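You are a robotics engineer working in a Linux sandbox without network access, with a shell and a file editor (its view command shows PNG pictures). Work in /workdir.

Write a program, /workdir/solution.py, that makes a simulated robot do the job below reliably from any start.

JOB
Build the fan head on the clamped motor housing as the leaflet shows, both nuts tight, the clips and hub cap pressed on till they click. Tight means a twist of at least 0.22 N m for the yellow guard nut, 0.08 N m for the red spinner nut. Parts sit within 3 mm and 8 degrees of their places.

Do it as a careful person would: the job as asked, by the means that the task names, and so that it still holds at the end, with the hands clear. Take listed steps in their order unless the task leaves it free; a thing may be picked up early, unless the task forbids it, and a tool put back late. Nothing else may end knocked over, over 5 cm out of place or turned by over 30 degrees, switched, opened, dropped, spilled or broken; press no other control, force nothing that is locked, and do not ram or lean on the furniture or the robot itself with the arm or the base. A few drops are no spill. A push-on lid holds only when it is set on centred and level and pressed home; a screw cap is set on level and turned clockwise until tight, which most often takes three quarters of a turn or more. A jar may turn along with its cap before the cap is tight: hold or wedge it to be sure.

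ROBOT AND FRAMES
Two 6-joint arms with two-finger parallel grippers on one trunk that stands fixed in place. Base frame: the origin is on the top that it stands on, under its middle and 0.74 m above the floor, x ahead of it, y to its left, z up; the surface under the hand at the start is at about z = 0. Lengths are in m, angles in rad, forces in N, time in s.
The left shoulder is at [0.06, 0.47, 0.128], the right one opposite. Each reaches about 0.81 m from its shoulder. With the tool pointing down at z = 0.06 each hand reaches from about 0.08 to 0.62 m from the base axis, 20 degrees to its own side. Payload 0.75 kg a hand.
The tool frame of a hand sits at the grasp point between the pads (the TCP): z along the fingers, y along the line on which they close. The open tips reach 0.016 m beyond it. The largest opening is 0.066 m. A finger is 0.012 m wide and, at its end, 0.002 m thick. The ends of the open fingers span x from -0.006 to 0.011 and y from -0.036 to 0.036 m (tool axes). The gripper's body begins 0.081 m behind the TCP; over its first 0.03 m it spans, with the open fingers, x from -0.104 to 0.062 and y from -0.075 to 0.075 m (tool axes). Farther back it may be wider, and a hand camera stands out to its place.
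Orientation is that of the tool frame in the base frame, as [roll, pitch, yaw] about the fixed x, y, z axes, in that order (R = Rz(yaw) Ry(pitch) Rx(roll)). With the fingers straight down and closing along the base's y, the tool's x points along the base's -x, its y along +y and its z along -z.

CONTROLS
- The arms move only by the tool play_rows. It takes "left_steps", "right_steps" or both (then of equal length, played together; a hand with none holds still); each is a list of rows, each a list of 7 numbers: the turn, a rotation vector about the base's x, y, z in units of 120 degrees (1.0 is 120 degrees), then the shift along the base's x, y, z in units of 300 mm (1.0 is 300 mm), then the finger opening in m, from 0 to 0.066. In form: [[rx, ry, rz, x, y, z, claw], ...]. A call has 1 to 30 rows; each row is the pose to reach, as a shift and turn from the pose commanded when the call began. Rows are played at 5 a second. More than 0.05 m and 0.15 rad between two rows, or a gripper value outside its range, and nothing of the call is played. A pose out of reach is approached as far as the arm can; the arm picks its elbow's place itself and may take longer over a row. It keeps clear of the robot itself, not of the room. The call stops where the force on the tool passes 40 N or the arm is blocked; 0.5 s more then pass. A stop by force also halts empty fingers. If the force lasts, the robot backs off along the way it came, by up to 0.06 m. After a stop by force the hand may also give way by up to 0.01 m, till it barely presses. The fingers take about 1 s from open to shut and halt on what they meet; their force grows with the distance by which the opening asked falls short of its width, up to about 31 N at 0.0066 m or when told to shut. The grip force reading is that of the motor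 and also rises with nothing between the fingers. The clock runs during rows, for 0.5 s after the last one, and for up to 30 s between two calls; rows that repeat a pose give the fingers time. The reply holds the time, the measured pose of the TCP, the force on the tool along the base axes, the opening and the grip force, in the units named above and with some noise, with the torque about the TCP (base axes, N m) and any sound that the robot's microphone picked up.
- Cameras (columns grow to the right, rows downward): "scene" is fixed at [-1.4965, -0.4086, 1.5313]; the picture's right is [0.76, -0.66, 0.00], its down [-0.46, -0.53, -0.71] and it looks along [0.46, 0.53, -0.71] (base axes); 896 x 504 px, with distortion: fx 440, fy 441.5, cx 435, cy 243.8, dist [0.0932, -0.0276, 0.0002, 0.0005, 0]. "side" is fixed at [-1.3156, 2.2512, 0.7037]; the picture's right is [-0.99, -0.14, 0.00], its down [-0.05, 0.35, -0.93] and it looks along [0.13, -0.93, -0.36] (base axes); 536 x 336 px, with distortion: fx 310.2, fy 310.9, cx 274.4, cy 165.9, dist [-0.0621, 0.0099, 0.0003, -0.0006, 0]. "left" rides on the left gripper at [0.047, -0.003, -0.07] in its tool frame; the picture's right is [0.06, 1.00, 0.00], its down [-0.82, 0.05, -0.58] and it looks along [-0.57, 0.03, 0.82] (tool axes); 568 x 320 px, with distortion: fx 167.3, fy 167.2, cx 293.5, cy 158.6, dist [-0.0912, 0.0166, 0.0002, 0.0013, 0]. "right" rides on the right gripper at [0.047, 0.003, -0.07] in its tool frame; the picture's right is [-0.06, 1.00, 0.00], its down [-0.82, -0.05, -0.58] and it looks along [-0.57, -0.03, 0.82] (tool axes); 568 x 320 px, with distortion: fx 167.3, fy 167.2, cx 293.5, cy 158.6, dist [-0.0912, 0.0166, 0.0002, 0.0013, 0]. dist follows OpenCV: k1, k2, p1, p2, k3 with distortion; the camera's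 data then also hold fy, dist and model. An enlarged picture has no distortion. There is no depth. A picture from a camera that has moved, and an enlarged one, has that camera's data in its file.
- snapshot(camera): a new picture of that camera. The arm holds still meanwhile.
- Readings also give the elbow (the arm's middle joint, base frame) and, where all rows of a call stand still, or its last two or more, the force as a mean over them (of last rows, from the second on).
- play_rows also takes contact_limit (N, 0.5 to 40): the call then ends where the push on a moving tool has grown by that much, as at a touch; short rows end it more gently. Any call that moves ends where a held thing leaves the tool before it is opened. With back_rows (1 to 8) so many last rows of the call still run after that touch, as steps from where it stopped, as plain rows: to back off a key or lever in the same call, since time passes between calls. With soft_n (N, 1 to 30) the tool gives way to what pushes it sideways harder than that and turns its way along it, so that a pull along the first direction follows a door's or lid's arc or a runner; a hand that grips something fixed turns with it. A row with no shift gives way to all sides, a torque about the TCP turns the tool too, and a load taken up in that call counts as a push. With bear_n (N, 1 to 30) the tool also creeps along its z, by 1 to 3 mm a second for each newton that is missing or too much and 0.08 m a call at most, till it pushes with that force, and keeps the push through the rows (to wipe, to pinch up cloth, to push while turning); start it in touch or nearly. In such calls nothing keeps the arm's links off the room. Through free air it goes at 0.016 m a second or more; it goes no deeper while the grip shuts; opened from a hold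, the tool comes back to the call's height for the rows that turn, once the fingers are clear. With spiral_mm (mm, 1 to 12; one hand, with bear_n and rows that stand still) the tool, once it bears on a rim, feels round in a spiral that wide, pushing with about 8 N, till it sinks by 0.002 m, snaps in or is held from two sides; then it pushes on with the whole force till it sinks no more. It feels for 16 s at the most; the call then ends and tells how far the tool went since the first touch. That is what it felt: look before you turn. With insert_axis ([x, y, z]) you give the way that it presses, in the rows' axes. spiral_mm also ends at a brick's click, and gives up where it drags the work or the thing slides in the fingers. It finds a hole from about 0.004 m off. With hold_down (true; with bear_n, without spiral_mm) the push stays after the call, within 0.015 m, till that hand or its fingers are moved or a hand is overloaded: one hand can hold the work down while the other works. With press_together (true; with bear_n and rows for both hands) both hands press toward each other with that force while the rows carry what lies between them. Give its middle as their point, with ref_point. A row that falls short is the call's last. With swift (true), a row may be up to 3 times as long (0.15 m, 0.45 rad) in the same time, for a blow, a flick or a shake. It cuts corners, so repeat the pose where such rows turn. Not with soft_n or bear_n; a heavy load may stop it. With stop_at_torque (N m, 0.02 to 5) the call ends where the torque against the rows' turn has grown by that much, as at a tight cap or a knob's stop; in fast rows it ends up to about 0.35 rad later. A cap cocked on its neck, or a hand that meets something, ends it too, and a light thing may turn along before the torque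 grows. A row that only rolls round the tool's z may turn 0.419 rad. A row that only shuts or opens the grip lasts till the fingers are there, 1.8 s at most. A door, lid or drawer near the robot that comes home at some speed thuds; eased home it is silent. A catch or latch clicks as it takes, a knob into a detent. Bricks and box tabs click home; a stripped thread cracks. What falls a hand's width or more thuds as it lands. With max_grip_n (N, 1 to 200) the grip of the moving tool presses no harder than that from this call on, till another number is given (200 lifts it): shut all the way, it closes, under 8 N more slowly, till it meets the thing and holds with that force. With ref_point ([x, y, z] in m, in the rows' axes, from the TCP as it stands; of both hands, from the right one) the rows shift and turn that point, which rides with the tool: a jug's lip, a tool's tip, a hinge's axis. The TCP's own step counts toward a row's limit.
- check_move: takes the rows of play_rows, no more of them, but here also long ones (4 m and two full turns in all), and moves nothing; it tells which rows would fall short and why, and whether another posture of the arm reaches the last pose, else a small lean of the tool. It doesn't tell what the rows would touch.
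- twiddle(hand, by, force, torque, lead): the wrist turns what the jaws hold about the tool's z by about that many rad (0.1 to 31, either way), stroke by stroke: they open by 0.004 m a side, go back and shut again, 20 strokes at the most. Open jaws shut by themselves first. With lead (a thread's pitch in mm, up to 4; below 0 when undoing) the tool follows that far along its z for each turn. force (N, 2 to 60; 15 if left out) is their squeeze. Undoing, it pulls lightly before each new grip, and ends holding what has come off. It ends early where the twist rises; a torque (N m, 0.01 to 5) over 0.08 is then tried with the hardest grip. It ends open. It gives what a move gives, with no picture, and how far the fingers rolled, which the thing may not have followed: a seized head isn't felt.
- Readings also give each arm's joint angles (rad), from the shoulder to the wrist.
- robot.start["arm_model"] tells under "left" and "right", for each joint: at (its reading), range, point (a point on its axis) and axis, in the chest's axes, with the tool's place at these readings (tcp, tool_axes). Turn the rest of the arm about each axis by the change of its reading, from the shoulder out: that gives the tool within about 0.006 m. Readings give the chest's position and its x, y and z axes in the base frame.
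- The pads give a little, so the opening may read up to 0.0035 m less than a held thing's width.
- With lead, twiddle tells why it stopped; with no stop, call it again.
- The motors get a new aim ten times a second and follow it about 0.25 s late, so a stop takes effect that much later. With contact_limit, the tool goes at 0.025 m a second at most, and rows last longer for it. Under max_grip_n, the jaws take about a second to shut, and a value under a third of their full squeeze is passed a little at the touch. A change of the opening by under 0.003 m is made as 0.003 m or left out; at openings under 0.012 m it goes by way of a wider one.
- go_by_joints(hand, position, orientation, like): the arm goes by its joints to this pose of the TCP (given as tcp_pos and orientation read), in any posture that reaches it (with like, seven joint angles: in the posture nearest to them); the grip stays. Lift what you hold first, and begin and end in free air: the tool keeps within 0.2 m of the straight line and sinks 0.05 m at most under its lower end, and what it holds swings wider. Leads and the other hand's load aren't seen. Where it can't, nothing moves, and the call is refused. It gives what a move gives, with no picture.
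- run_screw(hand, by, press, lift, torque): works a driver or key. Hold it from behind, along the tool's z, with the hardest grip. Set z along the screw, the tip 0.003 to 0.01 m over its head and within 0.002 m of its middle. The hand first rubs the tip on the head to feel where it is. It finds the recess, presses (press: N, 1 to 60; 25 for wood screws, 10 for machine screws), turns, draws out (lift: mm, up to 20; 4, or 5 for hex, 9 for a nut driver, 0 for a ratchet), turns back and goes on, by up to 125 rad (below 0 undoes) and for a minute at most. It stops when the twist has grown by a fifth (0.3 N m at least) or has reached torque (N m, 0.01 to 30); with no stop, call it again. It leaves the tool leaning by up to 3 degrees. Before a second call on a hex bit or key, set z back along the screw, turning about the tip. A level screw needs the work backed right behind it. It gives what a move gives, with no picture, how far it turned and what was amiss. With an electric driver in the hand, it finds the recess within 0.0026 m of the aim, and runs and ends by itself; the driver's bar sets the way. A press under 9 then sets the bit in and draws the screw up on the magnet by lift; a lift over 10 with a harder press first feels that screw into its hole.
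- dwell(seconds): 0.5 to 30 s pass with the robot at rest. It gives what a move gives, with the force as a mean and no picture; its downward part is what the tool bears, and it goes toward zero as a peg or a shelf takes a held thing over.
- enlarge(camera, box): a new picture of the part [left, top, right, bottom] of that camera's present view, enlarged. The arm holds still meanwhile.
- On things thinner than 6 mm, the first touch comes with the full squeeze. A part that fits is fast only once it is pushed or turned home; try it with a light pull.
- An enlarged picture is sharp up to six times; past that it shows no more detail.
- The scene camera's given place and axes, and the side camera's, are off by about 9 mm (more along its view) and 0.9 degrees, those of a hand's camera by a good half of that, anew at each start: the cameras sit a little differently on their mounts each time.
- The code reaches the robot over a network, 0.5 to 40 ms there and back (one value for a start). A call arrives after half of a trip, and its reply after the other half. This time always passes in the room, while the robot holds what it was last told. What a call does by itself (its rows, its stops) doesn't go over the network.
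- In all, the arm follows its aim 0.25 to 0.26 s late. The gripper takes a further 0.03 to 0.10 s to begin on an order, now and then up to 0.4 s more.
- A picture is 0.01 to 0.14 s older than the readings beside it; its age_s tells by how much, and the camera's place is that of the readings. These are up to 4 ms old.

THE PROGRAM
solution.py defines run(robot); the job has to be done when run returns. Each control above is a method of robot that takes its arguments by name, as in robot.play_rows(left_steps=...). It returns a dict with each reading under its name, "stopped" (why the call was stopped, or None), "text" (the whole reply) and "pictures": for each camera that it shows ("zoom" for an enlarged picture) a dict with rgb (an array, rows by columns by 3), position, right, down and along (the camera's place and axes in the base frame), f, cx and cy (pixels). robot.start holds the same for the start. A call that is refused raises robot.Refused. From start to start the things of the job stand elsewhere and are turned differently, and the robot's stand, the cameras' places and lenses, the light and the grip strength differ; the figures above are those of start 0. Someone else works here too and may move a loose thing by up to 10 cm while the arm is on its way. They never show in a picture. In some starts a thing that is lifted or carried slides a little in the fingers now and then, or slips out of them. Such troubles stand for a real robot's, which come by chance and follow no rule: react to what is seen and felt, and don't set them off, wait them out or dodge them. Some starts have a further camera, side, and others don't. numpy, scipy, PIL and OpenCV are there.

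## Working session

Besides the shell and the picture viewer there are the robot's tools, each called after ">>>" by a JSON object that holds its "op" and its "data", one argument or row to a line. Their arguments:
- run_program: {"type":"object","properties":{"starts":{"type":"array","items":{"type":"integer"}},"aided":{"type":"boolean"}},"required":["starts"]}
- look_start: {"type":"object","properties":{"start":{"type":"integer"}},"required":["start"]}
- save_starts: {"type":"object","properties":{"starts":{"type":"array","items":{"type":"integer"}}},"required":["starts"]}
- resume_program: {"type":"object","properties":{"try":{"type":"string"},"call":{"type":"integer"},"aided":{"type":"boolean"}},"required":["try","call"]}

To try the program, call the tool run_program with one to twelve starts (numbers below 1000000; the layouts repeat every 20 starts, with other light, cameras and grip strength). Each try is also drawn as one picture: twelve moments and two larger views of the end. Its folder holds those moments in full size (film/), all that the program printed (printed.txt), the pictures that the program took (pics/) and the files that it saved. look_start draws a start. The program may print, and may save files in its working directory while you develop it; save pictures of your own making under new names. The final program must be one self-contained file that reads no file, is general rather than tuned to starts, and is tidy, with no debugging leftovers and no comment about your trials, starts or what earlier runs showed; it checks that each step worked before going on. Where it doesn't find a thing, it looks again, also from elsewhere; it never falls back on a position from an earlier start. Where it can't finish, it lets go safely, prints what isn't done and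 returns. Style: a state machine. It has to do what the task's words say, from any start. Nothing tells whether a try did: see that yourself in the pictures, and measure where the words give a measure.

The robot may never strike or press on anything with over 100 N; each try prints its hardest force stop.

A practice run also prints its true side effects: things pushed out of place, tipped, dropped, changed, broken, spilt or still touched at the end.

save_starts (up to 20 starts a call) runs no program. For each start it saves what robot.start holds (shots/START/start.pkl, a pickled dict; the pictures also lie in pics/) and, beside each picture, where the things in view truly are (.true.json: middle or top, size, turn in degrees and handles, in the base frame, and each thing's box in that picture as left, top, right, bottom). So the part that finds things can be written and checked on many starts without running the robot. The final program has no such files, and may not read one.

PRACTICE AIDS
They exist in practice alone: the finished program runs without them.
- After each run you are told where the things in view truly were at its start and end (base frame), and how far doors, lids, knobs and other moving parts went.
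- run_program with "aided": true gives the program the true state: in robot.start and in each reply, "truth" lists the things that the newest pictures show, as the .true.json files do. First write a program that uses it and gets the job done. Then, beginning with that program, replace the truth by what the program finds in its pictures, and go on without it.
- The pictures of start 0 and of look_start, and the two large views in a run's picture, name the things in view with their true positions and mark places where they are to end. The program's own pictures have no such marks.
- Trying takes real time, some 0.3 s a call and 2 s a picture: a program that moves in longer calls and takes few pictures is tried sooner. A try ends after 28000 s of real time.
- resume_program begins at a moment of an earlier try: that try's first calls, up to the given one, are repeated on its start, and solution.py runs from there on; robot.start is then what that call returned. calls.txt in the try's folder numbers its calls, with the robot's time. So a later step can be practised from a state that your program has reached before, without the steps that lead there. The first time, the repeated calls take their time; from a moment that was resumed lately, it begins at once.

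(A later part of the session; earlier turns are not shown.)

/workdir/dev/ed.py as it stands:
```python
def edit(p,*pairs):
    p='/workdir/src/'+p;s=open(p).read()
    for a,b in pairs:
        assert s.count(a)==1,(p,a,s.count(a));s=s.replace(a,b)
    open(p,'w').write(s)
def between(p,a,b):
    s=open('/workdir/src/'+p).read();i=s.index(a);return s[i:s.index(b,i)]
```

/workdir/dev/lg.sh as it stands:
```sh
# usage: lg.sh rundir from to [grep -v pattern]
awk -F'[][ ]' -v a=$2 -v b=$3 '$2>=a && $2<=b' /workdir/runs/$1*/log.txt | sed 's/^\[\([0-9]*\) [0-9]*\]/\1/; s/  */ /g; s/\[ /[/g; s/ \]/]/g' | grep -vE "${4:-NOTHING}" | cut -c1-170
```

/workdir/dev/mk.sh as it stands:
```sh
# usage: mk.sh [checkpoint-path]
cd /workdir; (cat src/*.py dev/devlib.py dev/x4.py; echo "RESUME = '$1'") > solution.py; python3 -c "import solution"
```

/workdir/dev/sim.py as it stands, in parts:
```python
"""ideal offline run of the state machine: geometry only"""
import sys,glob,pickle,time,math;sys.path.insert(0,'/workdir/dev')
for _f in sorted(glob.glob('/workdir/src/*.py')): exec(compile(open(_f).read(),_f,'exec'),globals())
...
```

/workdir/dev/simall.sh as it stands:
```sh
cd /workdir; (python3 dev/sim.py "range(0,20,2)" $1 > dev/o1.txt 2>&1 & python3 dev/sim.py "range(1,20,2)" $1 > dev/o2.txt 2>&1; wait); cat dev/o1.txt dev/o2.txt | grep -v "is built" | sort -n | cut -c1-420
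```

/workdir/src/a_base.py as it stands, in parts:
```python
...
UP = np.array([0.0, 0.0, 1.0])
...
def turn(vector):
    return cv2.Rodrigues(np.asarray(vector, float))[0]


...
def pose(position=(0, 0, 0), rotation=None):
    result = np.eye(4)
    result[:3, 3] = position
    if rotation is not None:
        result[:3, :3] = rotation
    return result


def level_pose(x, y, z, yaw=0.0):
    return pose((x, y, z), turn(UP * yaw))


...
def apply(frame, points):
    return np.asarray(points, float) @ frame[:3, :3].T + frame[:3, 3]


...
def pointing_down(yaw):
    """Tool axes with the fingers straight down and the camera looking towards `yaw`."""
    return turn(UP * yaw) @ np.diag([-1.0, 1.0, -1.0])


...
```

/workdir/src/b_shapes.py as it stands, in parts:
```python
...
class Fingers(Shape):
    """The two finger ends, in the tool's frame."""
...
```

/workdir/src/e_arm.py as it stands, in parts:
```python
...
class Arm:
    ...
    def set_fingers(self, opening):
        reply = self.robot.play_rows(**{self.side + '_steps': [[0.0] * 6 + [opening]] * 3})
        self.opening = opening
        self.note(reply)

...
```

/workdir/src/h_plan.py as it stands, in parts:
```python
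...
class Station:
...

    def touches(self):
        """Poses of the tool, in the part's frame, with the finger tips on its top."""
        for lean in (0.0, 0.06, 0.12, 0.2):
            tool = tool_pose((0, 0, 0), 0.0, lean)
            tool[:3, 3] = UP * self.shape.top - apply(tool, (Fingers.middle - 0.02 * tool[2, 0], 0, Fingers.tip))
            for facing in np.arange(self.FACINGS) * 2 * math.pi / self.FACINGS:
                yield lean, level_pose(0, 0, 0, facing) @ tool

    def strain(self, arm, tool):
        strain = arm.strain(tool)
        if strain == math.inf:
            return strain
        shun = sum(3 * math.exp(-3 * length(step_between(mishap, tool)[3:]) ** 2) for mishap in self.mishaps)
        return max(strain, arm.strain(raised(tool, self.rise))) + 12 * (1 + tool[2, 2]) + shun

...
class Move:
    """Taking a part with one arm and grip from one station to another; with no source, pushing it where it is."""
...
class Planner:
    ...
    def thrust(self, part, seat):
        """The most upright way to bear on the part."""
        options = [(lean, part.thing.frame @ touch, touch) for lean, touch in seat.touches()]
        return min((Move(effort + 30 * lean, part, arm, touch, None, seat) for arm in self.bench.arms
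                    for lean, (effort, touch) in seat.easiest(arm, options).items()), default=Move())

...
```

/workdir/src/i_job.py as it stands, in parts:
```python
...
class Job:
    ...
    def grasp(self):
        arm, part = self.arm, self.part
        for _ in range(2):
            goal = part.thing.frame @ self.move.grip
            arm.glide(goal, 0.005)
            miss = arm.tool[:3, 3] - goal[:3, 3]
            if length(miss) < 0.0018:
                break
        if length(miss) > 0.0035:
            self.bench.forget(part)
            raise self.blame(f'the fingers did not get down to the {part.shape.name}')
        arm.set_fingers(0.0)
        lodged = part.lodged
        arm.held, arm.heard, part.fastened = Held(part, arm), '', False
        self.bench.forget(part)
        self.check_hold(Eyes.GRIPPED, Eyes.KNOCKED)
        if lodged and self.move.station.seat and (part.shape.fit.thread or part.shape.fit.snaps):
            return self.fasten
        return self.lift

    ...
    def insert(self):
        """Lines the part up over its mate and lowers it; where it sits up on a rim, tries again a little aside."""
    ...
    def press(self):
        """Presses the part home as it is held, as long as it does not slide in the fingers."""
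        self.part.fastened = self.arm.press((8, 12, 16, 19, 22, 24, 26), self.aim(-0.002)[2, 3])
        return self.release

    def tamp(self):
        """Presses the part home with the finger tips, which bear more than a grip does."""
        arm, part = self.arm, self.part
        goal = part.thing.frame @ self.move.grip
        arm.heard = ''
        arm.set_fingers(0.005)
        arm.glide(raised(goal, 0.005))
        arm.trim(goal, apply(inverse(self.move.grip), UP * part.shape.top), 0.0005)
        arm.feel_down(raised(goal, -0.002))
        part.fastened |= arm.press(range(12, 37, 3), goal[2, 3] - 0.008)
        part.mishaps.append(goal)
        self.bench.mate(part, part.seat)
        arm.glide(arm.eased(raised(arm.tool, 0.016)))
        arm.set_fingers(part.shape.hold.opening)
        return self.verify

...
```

```bash
cd /workdir; sh dev/lg.sh 039_start62 533 570 'STATE|held|fingers' | cut -c1-125
```

```text
535 trim miss [0.1 -0.4 10.] [-0.1 -3. -1.4] F [-11.4 14. -6.3]
536 glide miss [0.9 -0.4 -0.2] [-3.4 2.7 -2.1] F [3. -3.5 -0.3] w 4.3
537 glide miss [0.6 -0.3 1.3] [-3.7 2.6 -1.] F [9.7 -11.7 4.2] w 4.3
538 glide miss [0.4 -0.7 4.9] [-6. 7.5 0.5] F [-2.8 3.1 0.9] w 4.3
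540 push 12 F [3.1 -0.3 10.5] at [443.8 51.5 135.8] w 4.7
541 push 14 F [6.6 -1.2 12.9] at [443.7 52.2 135.6] w 4.3
542 push 16 F [7.2 -4.2 17.3] at [443.9 52.7 135.6] w 4.3
543 push 18 F [-0.1 3.8 13.6] at [444.3 53. 135.7] w 4.3
544 push 20 F [-2.7 5.2 14.2] at [444.6 53.2 135.6] w 4.3
545 push 22 F [0.9 2.5 18.5] at [444.7 53.4 135.6] w 4.3
546 push 24 F [2.6 -0.7 20.2] at [444.6 53.7 135.8] w 4.3
547 REPLY play_rows None snap []
547 push 26 F [7.3 -6.2 25.7] at [445.3 54.1 134.9] snap w 3.4
548 push 0 F [-1.1 1. -0.8] at [445.3 54.3 134.8] snap w 4.0
548 tip [-0.2 0.9 -1.3]
549 cpu 0.543836038
```

```bash
cd /workdir; python3 - <<'E'
import sys;sys.path.insert(0,'/workdir/dev')
from ed import *
edit('h_plan.py',
(between('h_plan.py','    def touches(self)','    def strain(self'),'''    def touches(self):
        """Poses of the tool, in the part's frame, with the shut finger tips on its top; their long edge stays level."""
        for lean in (0.0, 0.06, -0.06, 0.12, -0.12, 0.2, -0.2):
            tool = pose(rotation=pointing_down(0.0) @ turn([lean, 0, 0]))
            tool[:3, 3] = UP * self.shape.top - apply(tool, (Fingers.middle, -0.01 * tool[2, 1], Fingers.tip))
            for facing in np.arange(self.FACINGS) * 2 * math.pi / self.FACINGS:
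                yield abs(lean), level_pose(0, 0, 0, facing) @ tool

'''),("Move(effort + 30 * lean,","Move(effort + 15 * lean,"))
edit('i_job.py',("arm.set_fingers(0.005)","arm.set_fingers(0.0)"),("range(12, 37, 3), goal","(12, 16, 20, 23, 26, 29, 32), goal"),
("Presses the part home with the finger tips","Presses the part home with the shut finger tips"),("(8, 12, 16, 19, 22, 24, 26)","(8, 12, 15, 18, 20, 22, 24)"))
E
sh dev/mk.sh; sh dev/simall.sh | cut -c1-220 | grep -E "TROUBLE|LIMIT|gap -|gap [0-4] "
```

```text
0 motR2 nutrR6>(34,-28) cliR6>(38,-36) guagL0 nutyL0 rotL1 nutrR1 guawR1 cliR2 cliR2 cliR3 cliR3 capR0 | gap 1 ('lift', 'guard') cpu 11/2
2 motR3 nutrL8>(14,-0) cliR10>(10,-8) cliL6>(14,12) guagL0 nutyL7>(22,8) nutyR3 rotL2 nutrR2 guawR1 cliL2 cliR2 cliR2 cliL5 capR1 | gap 0 ('lift', 'motor') cpu 13/2
5 motL2 cliL6>(38,28) guagL0 nutyL0 rotL1 nutrL8>(46,36) nutrL1 guawR1 cliR2 cliL2 cliR2 cliR5 capR0 | gap 3 ('lift', 'guard') cpu 10/2
14 motL5 nutyL6>(14,-4) guagL0 nutyR1 rotL2 nutrR2 guawR1 cliR2 cliR2 cliR4 cliR6 capR0 | gap -0 ('lift', 'guard') cpu 8/1
```

```bash
cd /workdir; ls; cat dev/mk.sh; wc -l src/*.py; ls runs | tail -5
```

```text
dev
pics
runs
shots
solution.py
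src
src_v1
start0
# usage: mk.sh [checkpoint-path]
cd /workdir; (cat src/*.py dev/devlib.py dev/x4.py; echo "RESUME = '$1'") > solution.py; python3 -c "import solution"
   195 src/a_base.py
   461 src/b_shapes.py
   183 src/c_fit.py
   145 src/d_world.py
   264 src/e_arm.py
   160 src/f_bench.py
   172 src/g_eyes.py
   186 src/h_plan.py
   325 src/i_job.py
  2091 total
036_start68
036_start69
037_start62
038_start62
039_start62
```

```bash
cd /workdir; cat src/i_job.py
```

```text
# ---------------------------------------------------------------- the job

class Job:
    """The state machine: each state is a method that does one step, checks it and returns the next state."""
    ATTEMPTS = 8        # troubles and detours allowed for one part
    STROKE = 2.6        # the wrist rolls from minus this to plus this

    def __init__(self, robot):
        self.leaflet, self.housing = Part(Leaflet()), Part(Housing())
        motor, self.rear = Part(Motor(), 1, self.housing), Part(RearGuard(), 2, self.housing)
        rotor, self.front = Part(Rotor(), 4, motor), Part(FrontGuard(), 6, self.rear)
        self.pins = [Part(Pin(), 2, self.rear, (quarter + 0.5) * math.pi / 2) for quarter in range(4)]
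        self.parts = [motor, self.rear, Part(GuardNut(), 3, self.housing), rotor, Part(SpinnerNut(), 5, rotor), self.front,
                      *(Part(Clip(), 7, pin) for pin in self.pins), Part(HubCap(), 8, self.front)]
        self.landmarks = [self.housing, self.rear, rotor, self.front]
        self.robot, self.bench = robot, Bench(robot, [self.leaflet, self.housing, *self.parts])
        self.eyes, self.planner = Eyes(self.bench), Planner(self.bench)
        self.uncalibrated = list(self.bench.arms)
        self.move, self.turned = None, np.eye(4)
        self.attempts = 0

    def run(self):
        state = self.survey
        while state:
            try:
                state = state()
            except (Trouble, self.robot.Refused, np.linalg.LinAlgError) as trouble:
                print(f'{state.__name__}: {trouble}')
                self.attempts += 3 if state in (self.survey, self.choose) else 1
                state = self.recover if self.attempts < 2 * self.ATTEMPTS else self.finish

    # ------------------------------------------------------------ what the states share

    @property
    def arm(self):
        return self.move.arm

    @property
    def part(self):
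        return self.move.part

    @property
    def target(self):
        return (self.part.seat if self.move.station.seat else self.move.station.frame) @ self.turned

    @property
    def height(self):
        """How far the held part is above its target."""
        return (self.arm.tool @ self.arm.held.in_tool)[2, 3] - self.target[2, 3]

    def aim(self, height):
        """The pose of the tool that holds the part at this height above its target."""
        return raised(self.target, height) @ inverse(self.arm.held.in_tool)

    def check_hold(self, *changes):
        if not self.arm.held.fills(self.arm.width):
            raise Trouble(f'the {self.part.shape.name} is not in the fingers')
        self.eyes.regard(self.arm, *(changes or (Eyes.STAYED, Eyes.SLID)))

    def take_bearings(self):
        """Measures the newest large thing of the fan, or the pin that a clip is to go on, from where the hand is."""
        base = self.part.base
        return self.eyes.look(self.arm, base if base in self.pins else [part for part in self.landmarks if part.mounted][-1])

    def find_pin(self):
        """Measures the pin afresh, as the guards can turn a little, with the held clip out of the line of sight."""
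        arm, pin = self.arm, self.part.base
        self.bench.mate(pin, self.rear.seat @ pin.place, rise=0.0006, tilt=0.005)
        pin.mounted = True
        for ahead in (0.018, 0.03):
            arm.glide(arm.eased(pose(-heading(yaw_of(arm.tool)) * ahead) @ self.aim(0.02 + ahead)))
            if self.take_bearings():
                return arm.glide(arm.eased(self.aim(0.03)))
        raise Trouble('the pin for the clip is not to be seen')

    def blame(self, trouble):
        """Notes how the tool stood, so that the next plan takes another way."""
        self.part.mishaps.append(self.arm.tool)
        return Trouble(trouble)

    # ------------------------------------------------------------ finding and choosing

    def survey(self):
        """Finds the large things and calibrates both arms on them."""
        for arm in self.uncalibrated:
            self.eyes.look_at_fingers(arm)
        self.eyes.search([self.leaflet, self.housing, self.front, self.rear])
        for arm in sorted(self.uncalibrated, key=lambda arm: abs(arm.tool[1, 3])):
            if not self.eyes.calibrate(arm, self.housing, [self.front, self.rear]):
                self.bench.world.discard(arm.calibration)
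                for part in (self.housing, self.front, self.rear):
                    self.bench.forget(part)
                raise Trouble(f'the {arm.side} camera did not see the housing and a guard well')
            self.uncalibrated.remove(arm)
        return self.choose

    def choose(self):
        left = [part for part in self.parts if not part.mounted]
        if not left or self.attempts >= self.ATTEMPTS:
            return self.finish
        self.eyes.search(sorted(left, key=lambda part: -part.shape.size))
        due = self.planner.allot([part for part in left if part.step == left[0].step])
        small = [part for part in left if part not in (self.rear, self.front)]
        move = (due is self.rear and self.planner.clear_up(small)) or self.planner.plan(due)
        if move.part is None:
            self.bench.forget(due)
            raise Trouble(f'no hand can take the {due.shape.name} to its seat')
        self.move, self.turned = move, np.eye(4)
        return self.measure if due is self.front and move.station.seat else self.approach

    def measure(self):
        """Finds anew how the rear guard is turned on its key, as its pins are to meet the eyes of the front guard."""
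        self.bench.make_way(self.arm)
        self.bench.mate(self.rear, self.housing.thing.frame @ self.rear.thing.anchor, rise=0.0006, tilt=0.005)
        if sum(self.eyes.circle(self.arm, self.rear, 0.11, (-1.0, 0.0, 1.0))) < 2:
            raise Trouble('the pins of the rear guard are not to be seen')
        return self.approach

    # ------------------------------------------------------------ picking up

    def approach(self):
        """Comes down to just above the part, and makes sure on the way that it is still there."""
        arm, part, shape = self.arm, self.part, self.part.shape
        proud = shape.top - shape.hold.floor
        self.bench.make_way(arm)
        self.bench.travel(arm, arm.eased(raised(part.thing.frame @ self.move.grip, 0.035 + max(proud, 0.4 * shape.size))), shape.hold.opening)
        if self.eyes.find(arm, part):
            arm.glide(arm.eased(raised(part.thing.frame @ self.move.grip, min(proud, 0.012) + 0.006)))
            if self.eyes.find(arm, part):
                return self.grasp if self.move.source else self.tamp
        self.bench.forget(part)
        raise Trouble(f'the {shape.name} is not where it was')

    def grasp(self):
        arm, part = self.arm, self.part
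        for _ in range(2):
            goal = part.thing.frame @ self.move.grip
            arm.glide(goal, 0.005)
            miss = arm.tool[:3, 3] - goal[:3, 3]
            if length(miss) < 0.0018:
                break
        if length(miss) > 0.0035:
            self.bench.forget(part)
            raise self.blame(f'the fingers did not get down to the {part.shape.name}')
        arm.set_fingers(0.0)
        lodged = part.lodged
        arm.held, arm.heard, part.fastened = Held(part, arm), '', False
        self.bench.forget(part)
        self.check_hold(Eyes.GRIPPED, Eyes.KNOCKED)
        if lodged and self.move.station.seat and (part.shape.fit.thread or part.shape.fit.snaps):
            return self.fasten
        return self.lift

    def lift(self):
        """Lifts the part, sideways out from under the fan if need be."""
        arm, hold = self.arm, self.part.shape.hold
        hull, obstacles = self.bench.hull(arm), self.move.source.obstacles
        away = (arm.tool[:3, 3] - self.housing.thing.position) * [1, 1, 0]
        outs = [pose(away / length(away) * shift) @ raised(arm.tool, 0.012) for shift in (0, 0.02, 0.04, 0.06)]
        out = max(outs, key=lambda tool: min(0.01, headroom(apply(tool, hull), obstacles)))
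        if out is not outs[0] and arm.tool[2, 3] < self.rear.seat[2, 3]:
            arm.glide(outs[0])
            arm.glide(out)
        arm.glide(arm.eased(raised(arm.tool, 0.02 + 0.45 * hold.out)))
        self.check_hold()
        return self.carry

    # ------------------------------------------------------------ putting in place

    def carry(self):
        arm, station = self.arm, self.move.station
        effort, self.turned = station.best_turn(arm)
        if effort == math.inf:
            self.turned = np.eye(4)
            raise Trouble(f'the {self.part.shape.name} cannot be put in place as it is held')
        self.bench.travel(arm, arm.eased(self.aim(station.rise + 0.012)))
        self.check_hold()
        return self.insert if station.seat else self.set_down

    def set_down(self):
        self.attempts += 1
        self.arm.glide(self.aim(0.005))
        self.arm.feel_down(self.aim(-0.001))
        return self.release

    def insert(self):
        """Lines the part up over its mate and lowers it; where it sits up on a rim, tries again a little aside."""
        arm, fit = self.arm, self.part.shape.fit
        changes = [Eyes.STAYED, Eyes.SLID]
        for aside in [np.zeros(3)] * 2 + [heading(angle) * 0.0012 for angle in (0, 3.14, 1.57, 4.71)]:
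            if self.part.base in self.pins:
                self.find_pin()
            arm.glide(self.aim(fit.mouth + 0.005))
            self.check_hold(*changes)
            self.take_bearings()
            hover = pose(aside) @ self.aim(max(self.height, fit.mouth + 0.003))
            if length(step_between(hover, arm.tool) * [1, 1, 1, 0.1, 0.1, 0.1]) > 0.0025:
                arm.glide(raised(hover, 0.002), 0.003)
            arm.trim(hover, arm.held.in_tool[:3, 3], 0.0005)
            arm.feel_down(pose(aside) @ self.aim(fit.rest), fit.mouth - fit.rest - 0.003)
            if self.height < fit.rest + (0.003 if fit.snaps else 0.002):
                return self.fasten
            changes = [Eyes.STAYED, Eyes.SLID, Eyes.KNOCKED]
        raise self.blame(f'the {self.part.shape.name} does not go on')

    def fasten(self):
        fit = self.part.shape.fit
        self.part.fastened = not (fit.thread or fit.snaps)
        return self.screw if fit.thread else self.press if fit.snaps else self.release

    def press(self):
        """Presses the part home as it is held, as long as it does not slide in the fingers."""
        self.part.fastened = self.arm.press((8, 12, 15, 18, 20, 22, 24), self.aim(-0.002)[2, 3])
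        return self.release

    def tamp(self):
        """Presses the part home with the shut finger tips, which bear more than a grip does."""
        arm, part = self.arm, self.part
        goal = part.thing.frame @ self.move.grip
        arm.heard = ''
        arm.set_fingers(0.0)
        arm.glide(raised(goal, 0.005))
        arm.trim(goal, apply(inverse(self.move.grip), UP * part.shape.top), 0.0005)
        arm.feel_down(raised(goal, -0.002))
        part.fastened |= arm.press((12, 16, 20, 23, 26, 29, 32), goal[2, 3] - 0.008)
        part.mishaps.append(goal)
        self.bench.mate(part, part.seat)
        arm.glide(arm.eased(raised(arm.tool, 0.016)))
        arm.set_fingers(part.shape.hold.opening)
        return self.verify

    def screw(self):
        """Runs the nut down stroke by stroke, with a new grip for each, and tightens it."""
        arm, shape = self.arm, self.part.shape
        thread, height = shape.fit.thread, min(self.height, shape.fit.rest)
        grip_height = -(inverse(arm.held.in_tool)[2, 3])
        sense = -np.sign(arm.chain.forward(arm.angles)[1][5, 5])
        for _ in range(math.ceil(shape.fit.rest / thread.pitch * math.pi / self.STROKE) + 4):
            start = arm.angles[5]
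            ran_free = arm.roll(sense * self.STROKE, thread.pitch * abs(sense * self.STROKE - start) / (2 * math.pi), stop_at_torque=thread.snug)
            height = max(0.0, height - thread.pitch * abs(arm.angles[5] - start) / (2 * math.pi))
            if not ran_free and self.tighten(sense):
                self.part.fastened = True
                break
            arm.push(0)
            arm.set_fingers(shape.hold.opening)
            arm.track([np.r_[arm.angles[:5], angle] for angle in np.linspace(arm.angles[5], -sense * self.STROKE, 40)[1:]])
            goal = tool_pose(self.target[:3, 3] + UP * (height - grip_height), yaw_of(arm.tool) + math.pi)
            if length(goal[:3, 3] - arm.tool[:3, 3]) > 0.0025:
                arm.glide(goal)
            arm.trim(goal, (0, 0, Fingers.tip), 0.0008)
            arm.set_fingers(0.0)
            if not arm.held.fills(arm.width):
                raise Trouble(f'the {shape.name} is not in the fingers')
        arm.push(0)
        return self.release

    def tighten(self, sense):
        """Winds the wrist on in small steps; tells whether the twist rose as high as it has to."""
        arm, thread = self.arm, self.part.shape.fit.thread
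        twists = [0.0]
        while len(twists) < 16 and np.mean(twists[-2:]) < thread.aim and abs(arm.angles[5]) < self.STROKE + 0.15:
            twists.append(arm.wind(sense * 0.02))
        return max(np.convolve(twists, [0.5, 0.5])) > thread.enough

    def release(self):
        arm, part, shape = self.arm, self.part, self.part.shape
        frame = arm.tool @ arm.held.in_tool
        arm.set_fingers(min(shape.hold.width + 0.008, arm.OPEN))
        arm.held = None
        if self.move.station.seat:
            height = 0.0 if part.fastened else np.clip(frame[2, 3] - self.target[2, 3], 0.002, shape.fit.mouth)
            self.bench.mate(part, level_pose(*self.target[:3, 3] + UP * height, yaw_of(self.target if shape.keyed else frame)))
        else:
            self.bench.put(part, level_pose(*frame[:2, 3], 0.0, yaw_of(frame)), shift=0.002, spin=0.06)
        arm.glide(arm.eased(raised(arm.tool, max(shape.top - shape.hold.floor, 0.3 * shape.size) + 0.012)))
        return self.verify

    def verify(self):
        """Looks whether the part has stayed where it was left, and whether that is its place."""
        arm, part = self.arm, self.part
        if not self.eyes.inspect(arm, part):
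            self.bench.forget(part)
            raise Trouble(f'the {part.shape.name} is not where it was left')
        if self.move.station.seat:
            if not part.fastened or not part.sits(0.002) or length(part.thing.frame[:2, 2]) > 0.07:
                raise Trouble(f'the {part.shape.name} is not home')
            part.mounted, self.attempts = True, 0
        return self.choose

    # ------------------------------------------------------------ when something is amiss, and at the end

    def recover(self):
        """Sets down what is still held, to grip it anew, or else takes the open hand up and away."""
        if self.move is None:
            return self.survey if self.uncalibrated else self.choose
        arm = self.arm
        arm.push(0)
        if arm.held and arm.held.fills(arm.width):
            self.move.station = self.planner.stowage(arm)
            return self.carry
        if arm.held:
            self.part.last_seen, arm.held = arm.tool[:3, 3], None
        arm.set_fingers(max(arm.opening, self.part.shape.hold.opening))
        arm.glide(arm.eased(raised(arm.tool, 0.04)))
        self.move = None
        return self.choose

    def finish(self):
        for arm in self.bench.arms:
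            try:
                if arm.held:
                    arm.feel_down(raised(arm.tool, -(arm.tool @ arm.held.in_tool)[2, 3]), 0.36)
                    arm.set_fingers(arm.OPEN)
                    arm.held = None
                self.bench.park(arm)
            except (Trouble, self.robot.Refused) as trouble:
                print(trouble)
        left = [part.shape.name for part in self.parts if not part.mounted]
        print('Not mounted: ' + ', '.join(left) if left else 'The fan head is built.')


def run(robot):
    Job(robot).run()
```

```bash
cd /workdir; sh dev/mk.sh; cat dev/sum.py; cat dev/x4.py
```

```text
import sys,glob,re
runs=sorted(glob.glob('/workdir/runs/*'));n=sys.argv[1] if len(sys.argv)>1 else runs[-1][14:17]
for d in runs:
    if d[14:17]!=n: continue
    L=open(d+'/log.txt').read().splitlines();out=[]
    short=lambda s:(lambda w:w[-1][:3]+(w[0][0] if w[-1] in('nut','guard') else ''))(s.split())
    tries=0
    for l in L:
        m=re.match(r'\[(\d+) (\d+)\] (\w+) (.*)',l)
        if ' trim ' in l: tries+=1
        if not m: continue
        c,_,k,r=m.groups()
        if k=='MOVE': a=re.match(r'(.*) (left|right) ',r);out.append('%s:%s%s%s'%(c,short(a[1]),a[2][0].upper(),'' if 'seat' in r else '>'));tries=0
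        if k=='HOME': out[-1]+='='+('x%d'%tries if tries>1 else '')
        if k=='TROUBLE': out.append('[%s %s]'%(c,r.replace('the ','')))
        if k=='REPLY' and 'snap' not in r and 'torque' not in r and 'twist' not in r: out.append('{%s %s}'%(c,r[10:60]))
        if k=='Traceback': out.append('CRASH')
    print(d[14:],' '.join(out),L[-1][:22])

def _force(a): return np.array(ROBOT.last[a.side + '_contact_force'])
STATE = ['']
def _wrap_arm(name, show):
    f = getattr(Arm, name)
    def g(a, *args, **k):
        r = f(a, *args, **k); show(a, r, *args, **k); return r
    setattr(Arm, name, g)
def _h(): return 'h %.1f' % (JOB.height * 1e3) if JOB.move and JOB.arm.held and STATE[0] in ('insert', 'set_down', 'press', 'screw') else ''
_wrap_arm('glide', lambda a, r, goal, *x, **k: log('  glide', _h(), 'miss', (a.tool[:3, 3] - goal[:3, 3]) * 1e3, step_between(goal, a.tool)[3:] * 1e3, 'F', _force(a), 'w %.1f' % (a.width * 1e3)))
_wrap_arm('trim', lambda a, r, goal, point, *x, **k: log('  trim', _h(), 'miss', (apply(a.tool, point) - apply(goal, point)) * 1e3, step_between(goal, a.tool)[3:] * 1e3, 'F', _force(a)))
_wrap_arm('push', lambda a, r, f, *x: log('  push', f, _h(), 'F', _force(a), 'at', a.tool[:3, 3] * 1e3, a.heard[-8:], 'w %.1f' % (a.width * 1e3)))
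_wrap_arm('roll', lambda a, r, *x, **k: log('  roll', r, _h(), 'q %.2f' % a.angles[5], 'T', a.wrench[5], 'F', _force(a), 'w %.1f' % (a.width * 1e3)))
_wrap_arm('wind', lambda a, r, *x, **k: log('  wind', 'q %.3f' % a.angles[5], 'T', a.wrench[5]))
_wrap_arm('set_fingers', lambda a, r, o: log('  fingers %.1f' % (a.width * 1e3)))
def _wrap_state(name):
    f = getattr(Job, name)
    def g(j):
        STATE[0] = name
        if name in ('choose', 'insert', 'screw', 'press'): checkpoint(j, '%03d_%s' % (ROBOT.n, name))
        log('STATE', name, j.move and j.part.shape.name if name != 'choose' else '')
        try: r = f(j)
        except Trouble as e: log('TROUBLE', name, e); raise
        if name == "choose" and r in (j.approach, j.measure):
            m = j.move; log('MOVE', m.part.shape.name, m.arm.side, 'effort %.1f' % m.effort, 'from', m.part.thing.position * 1e3, 'to', 'seat' if m.station.seat else m.station.frame[:2, 3] * 1e3, 'lean %.2f' % math.asin(m.grip[2, 0]), '' if m.source else 'TAMP')
        if name in ('grasp', 'lift', 'carry') and j.arm.held: t = j.arm.held.in_tool; log('  held', t[:3, 3] * 1e3, t[:3, 2] * 1e3)
        if name == 'verify' and j.move.station.seat: log('HOME', j.part.shape.name, (j.part.thing.position - (j.part.base.seat @ j.part.place)[:3, 3]) * 1e3, j.part.thing.frame[:2, 2] * 1e3)
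        return r
    g.__name__ = name; setattr(Job, name, g)
for _n in 'survey choose measure approach grasp lift carry set_down insert press tamp screw release verify recover finish'.split(): _wrap_state(_n)
def main(robot):
    global JOB
    if RESUME:
        JOB = restore(RESUME); [p.__dict__.setdefault('mishaps', []) for p in JOB.parts + JOB.pins]; name = RESUME[:-4].split('_')[-1]; JOB.survey = getattr(JOB, name); JOB.run()
    else:
        JOB = Job(robot); JOB.run()
```

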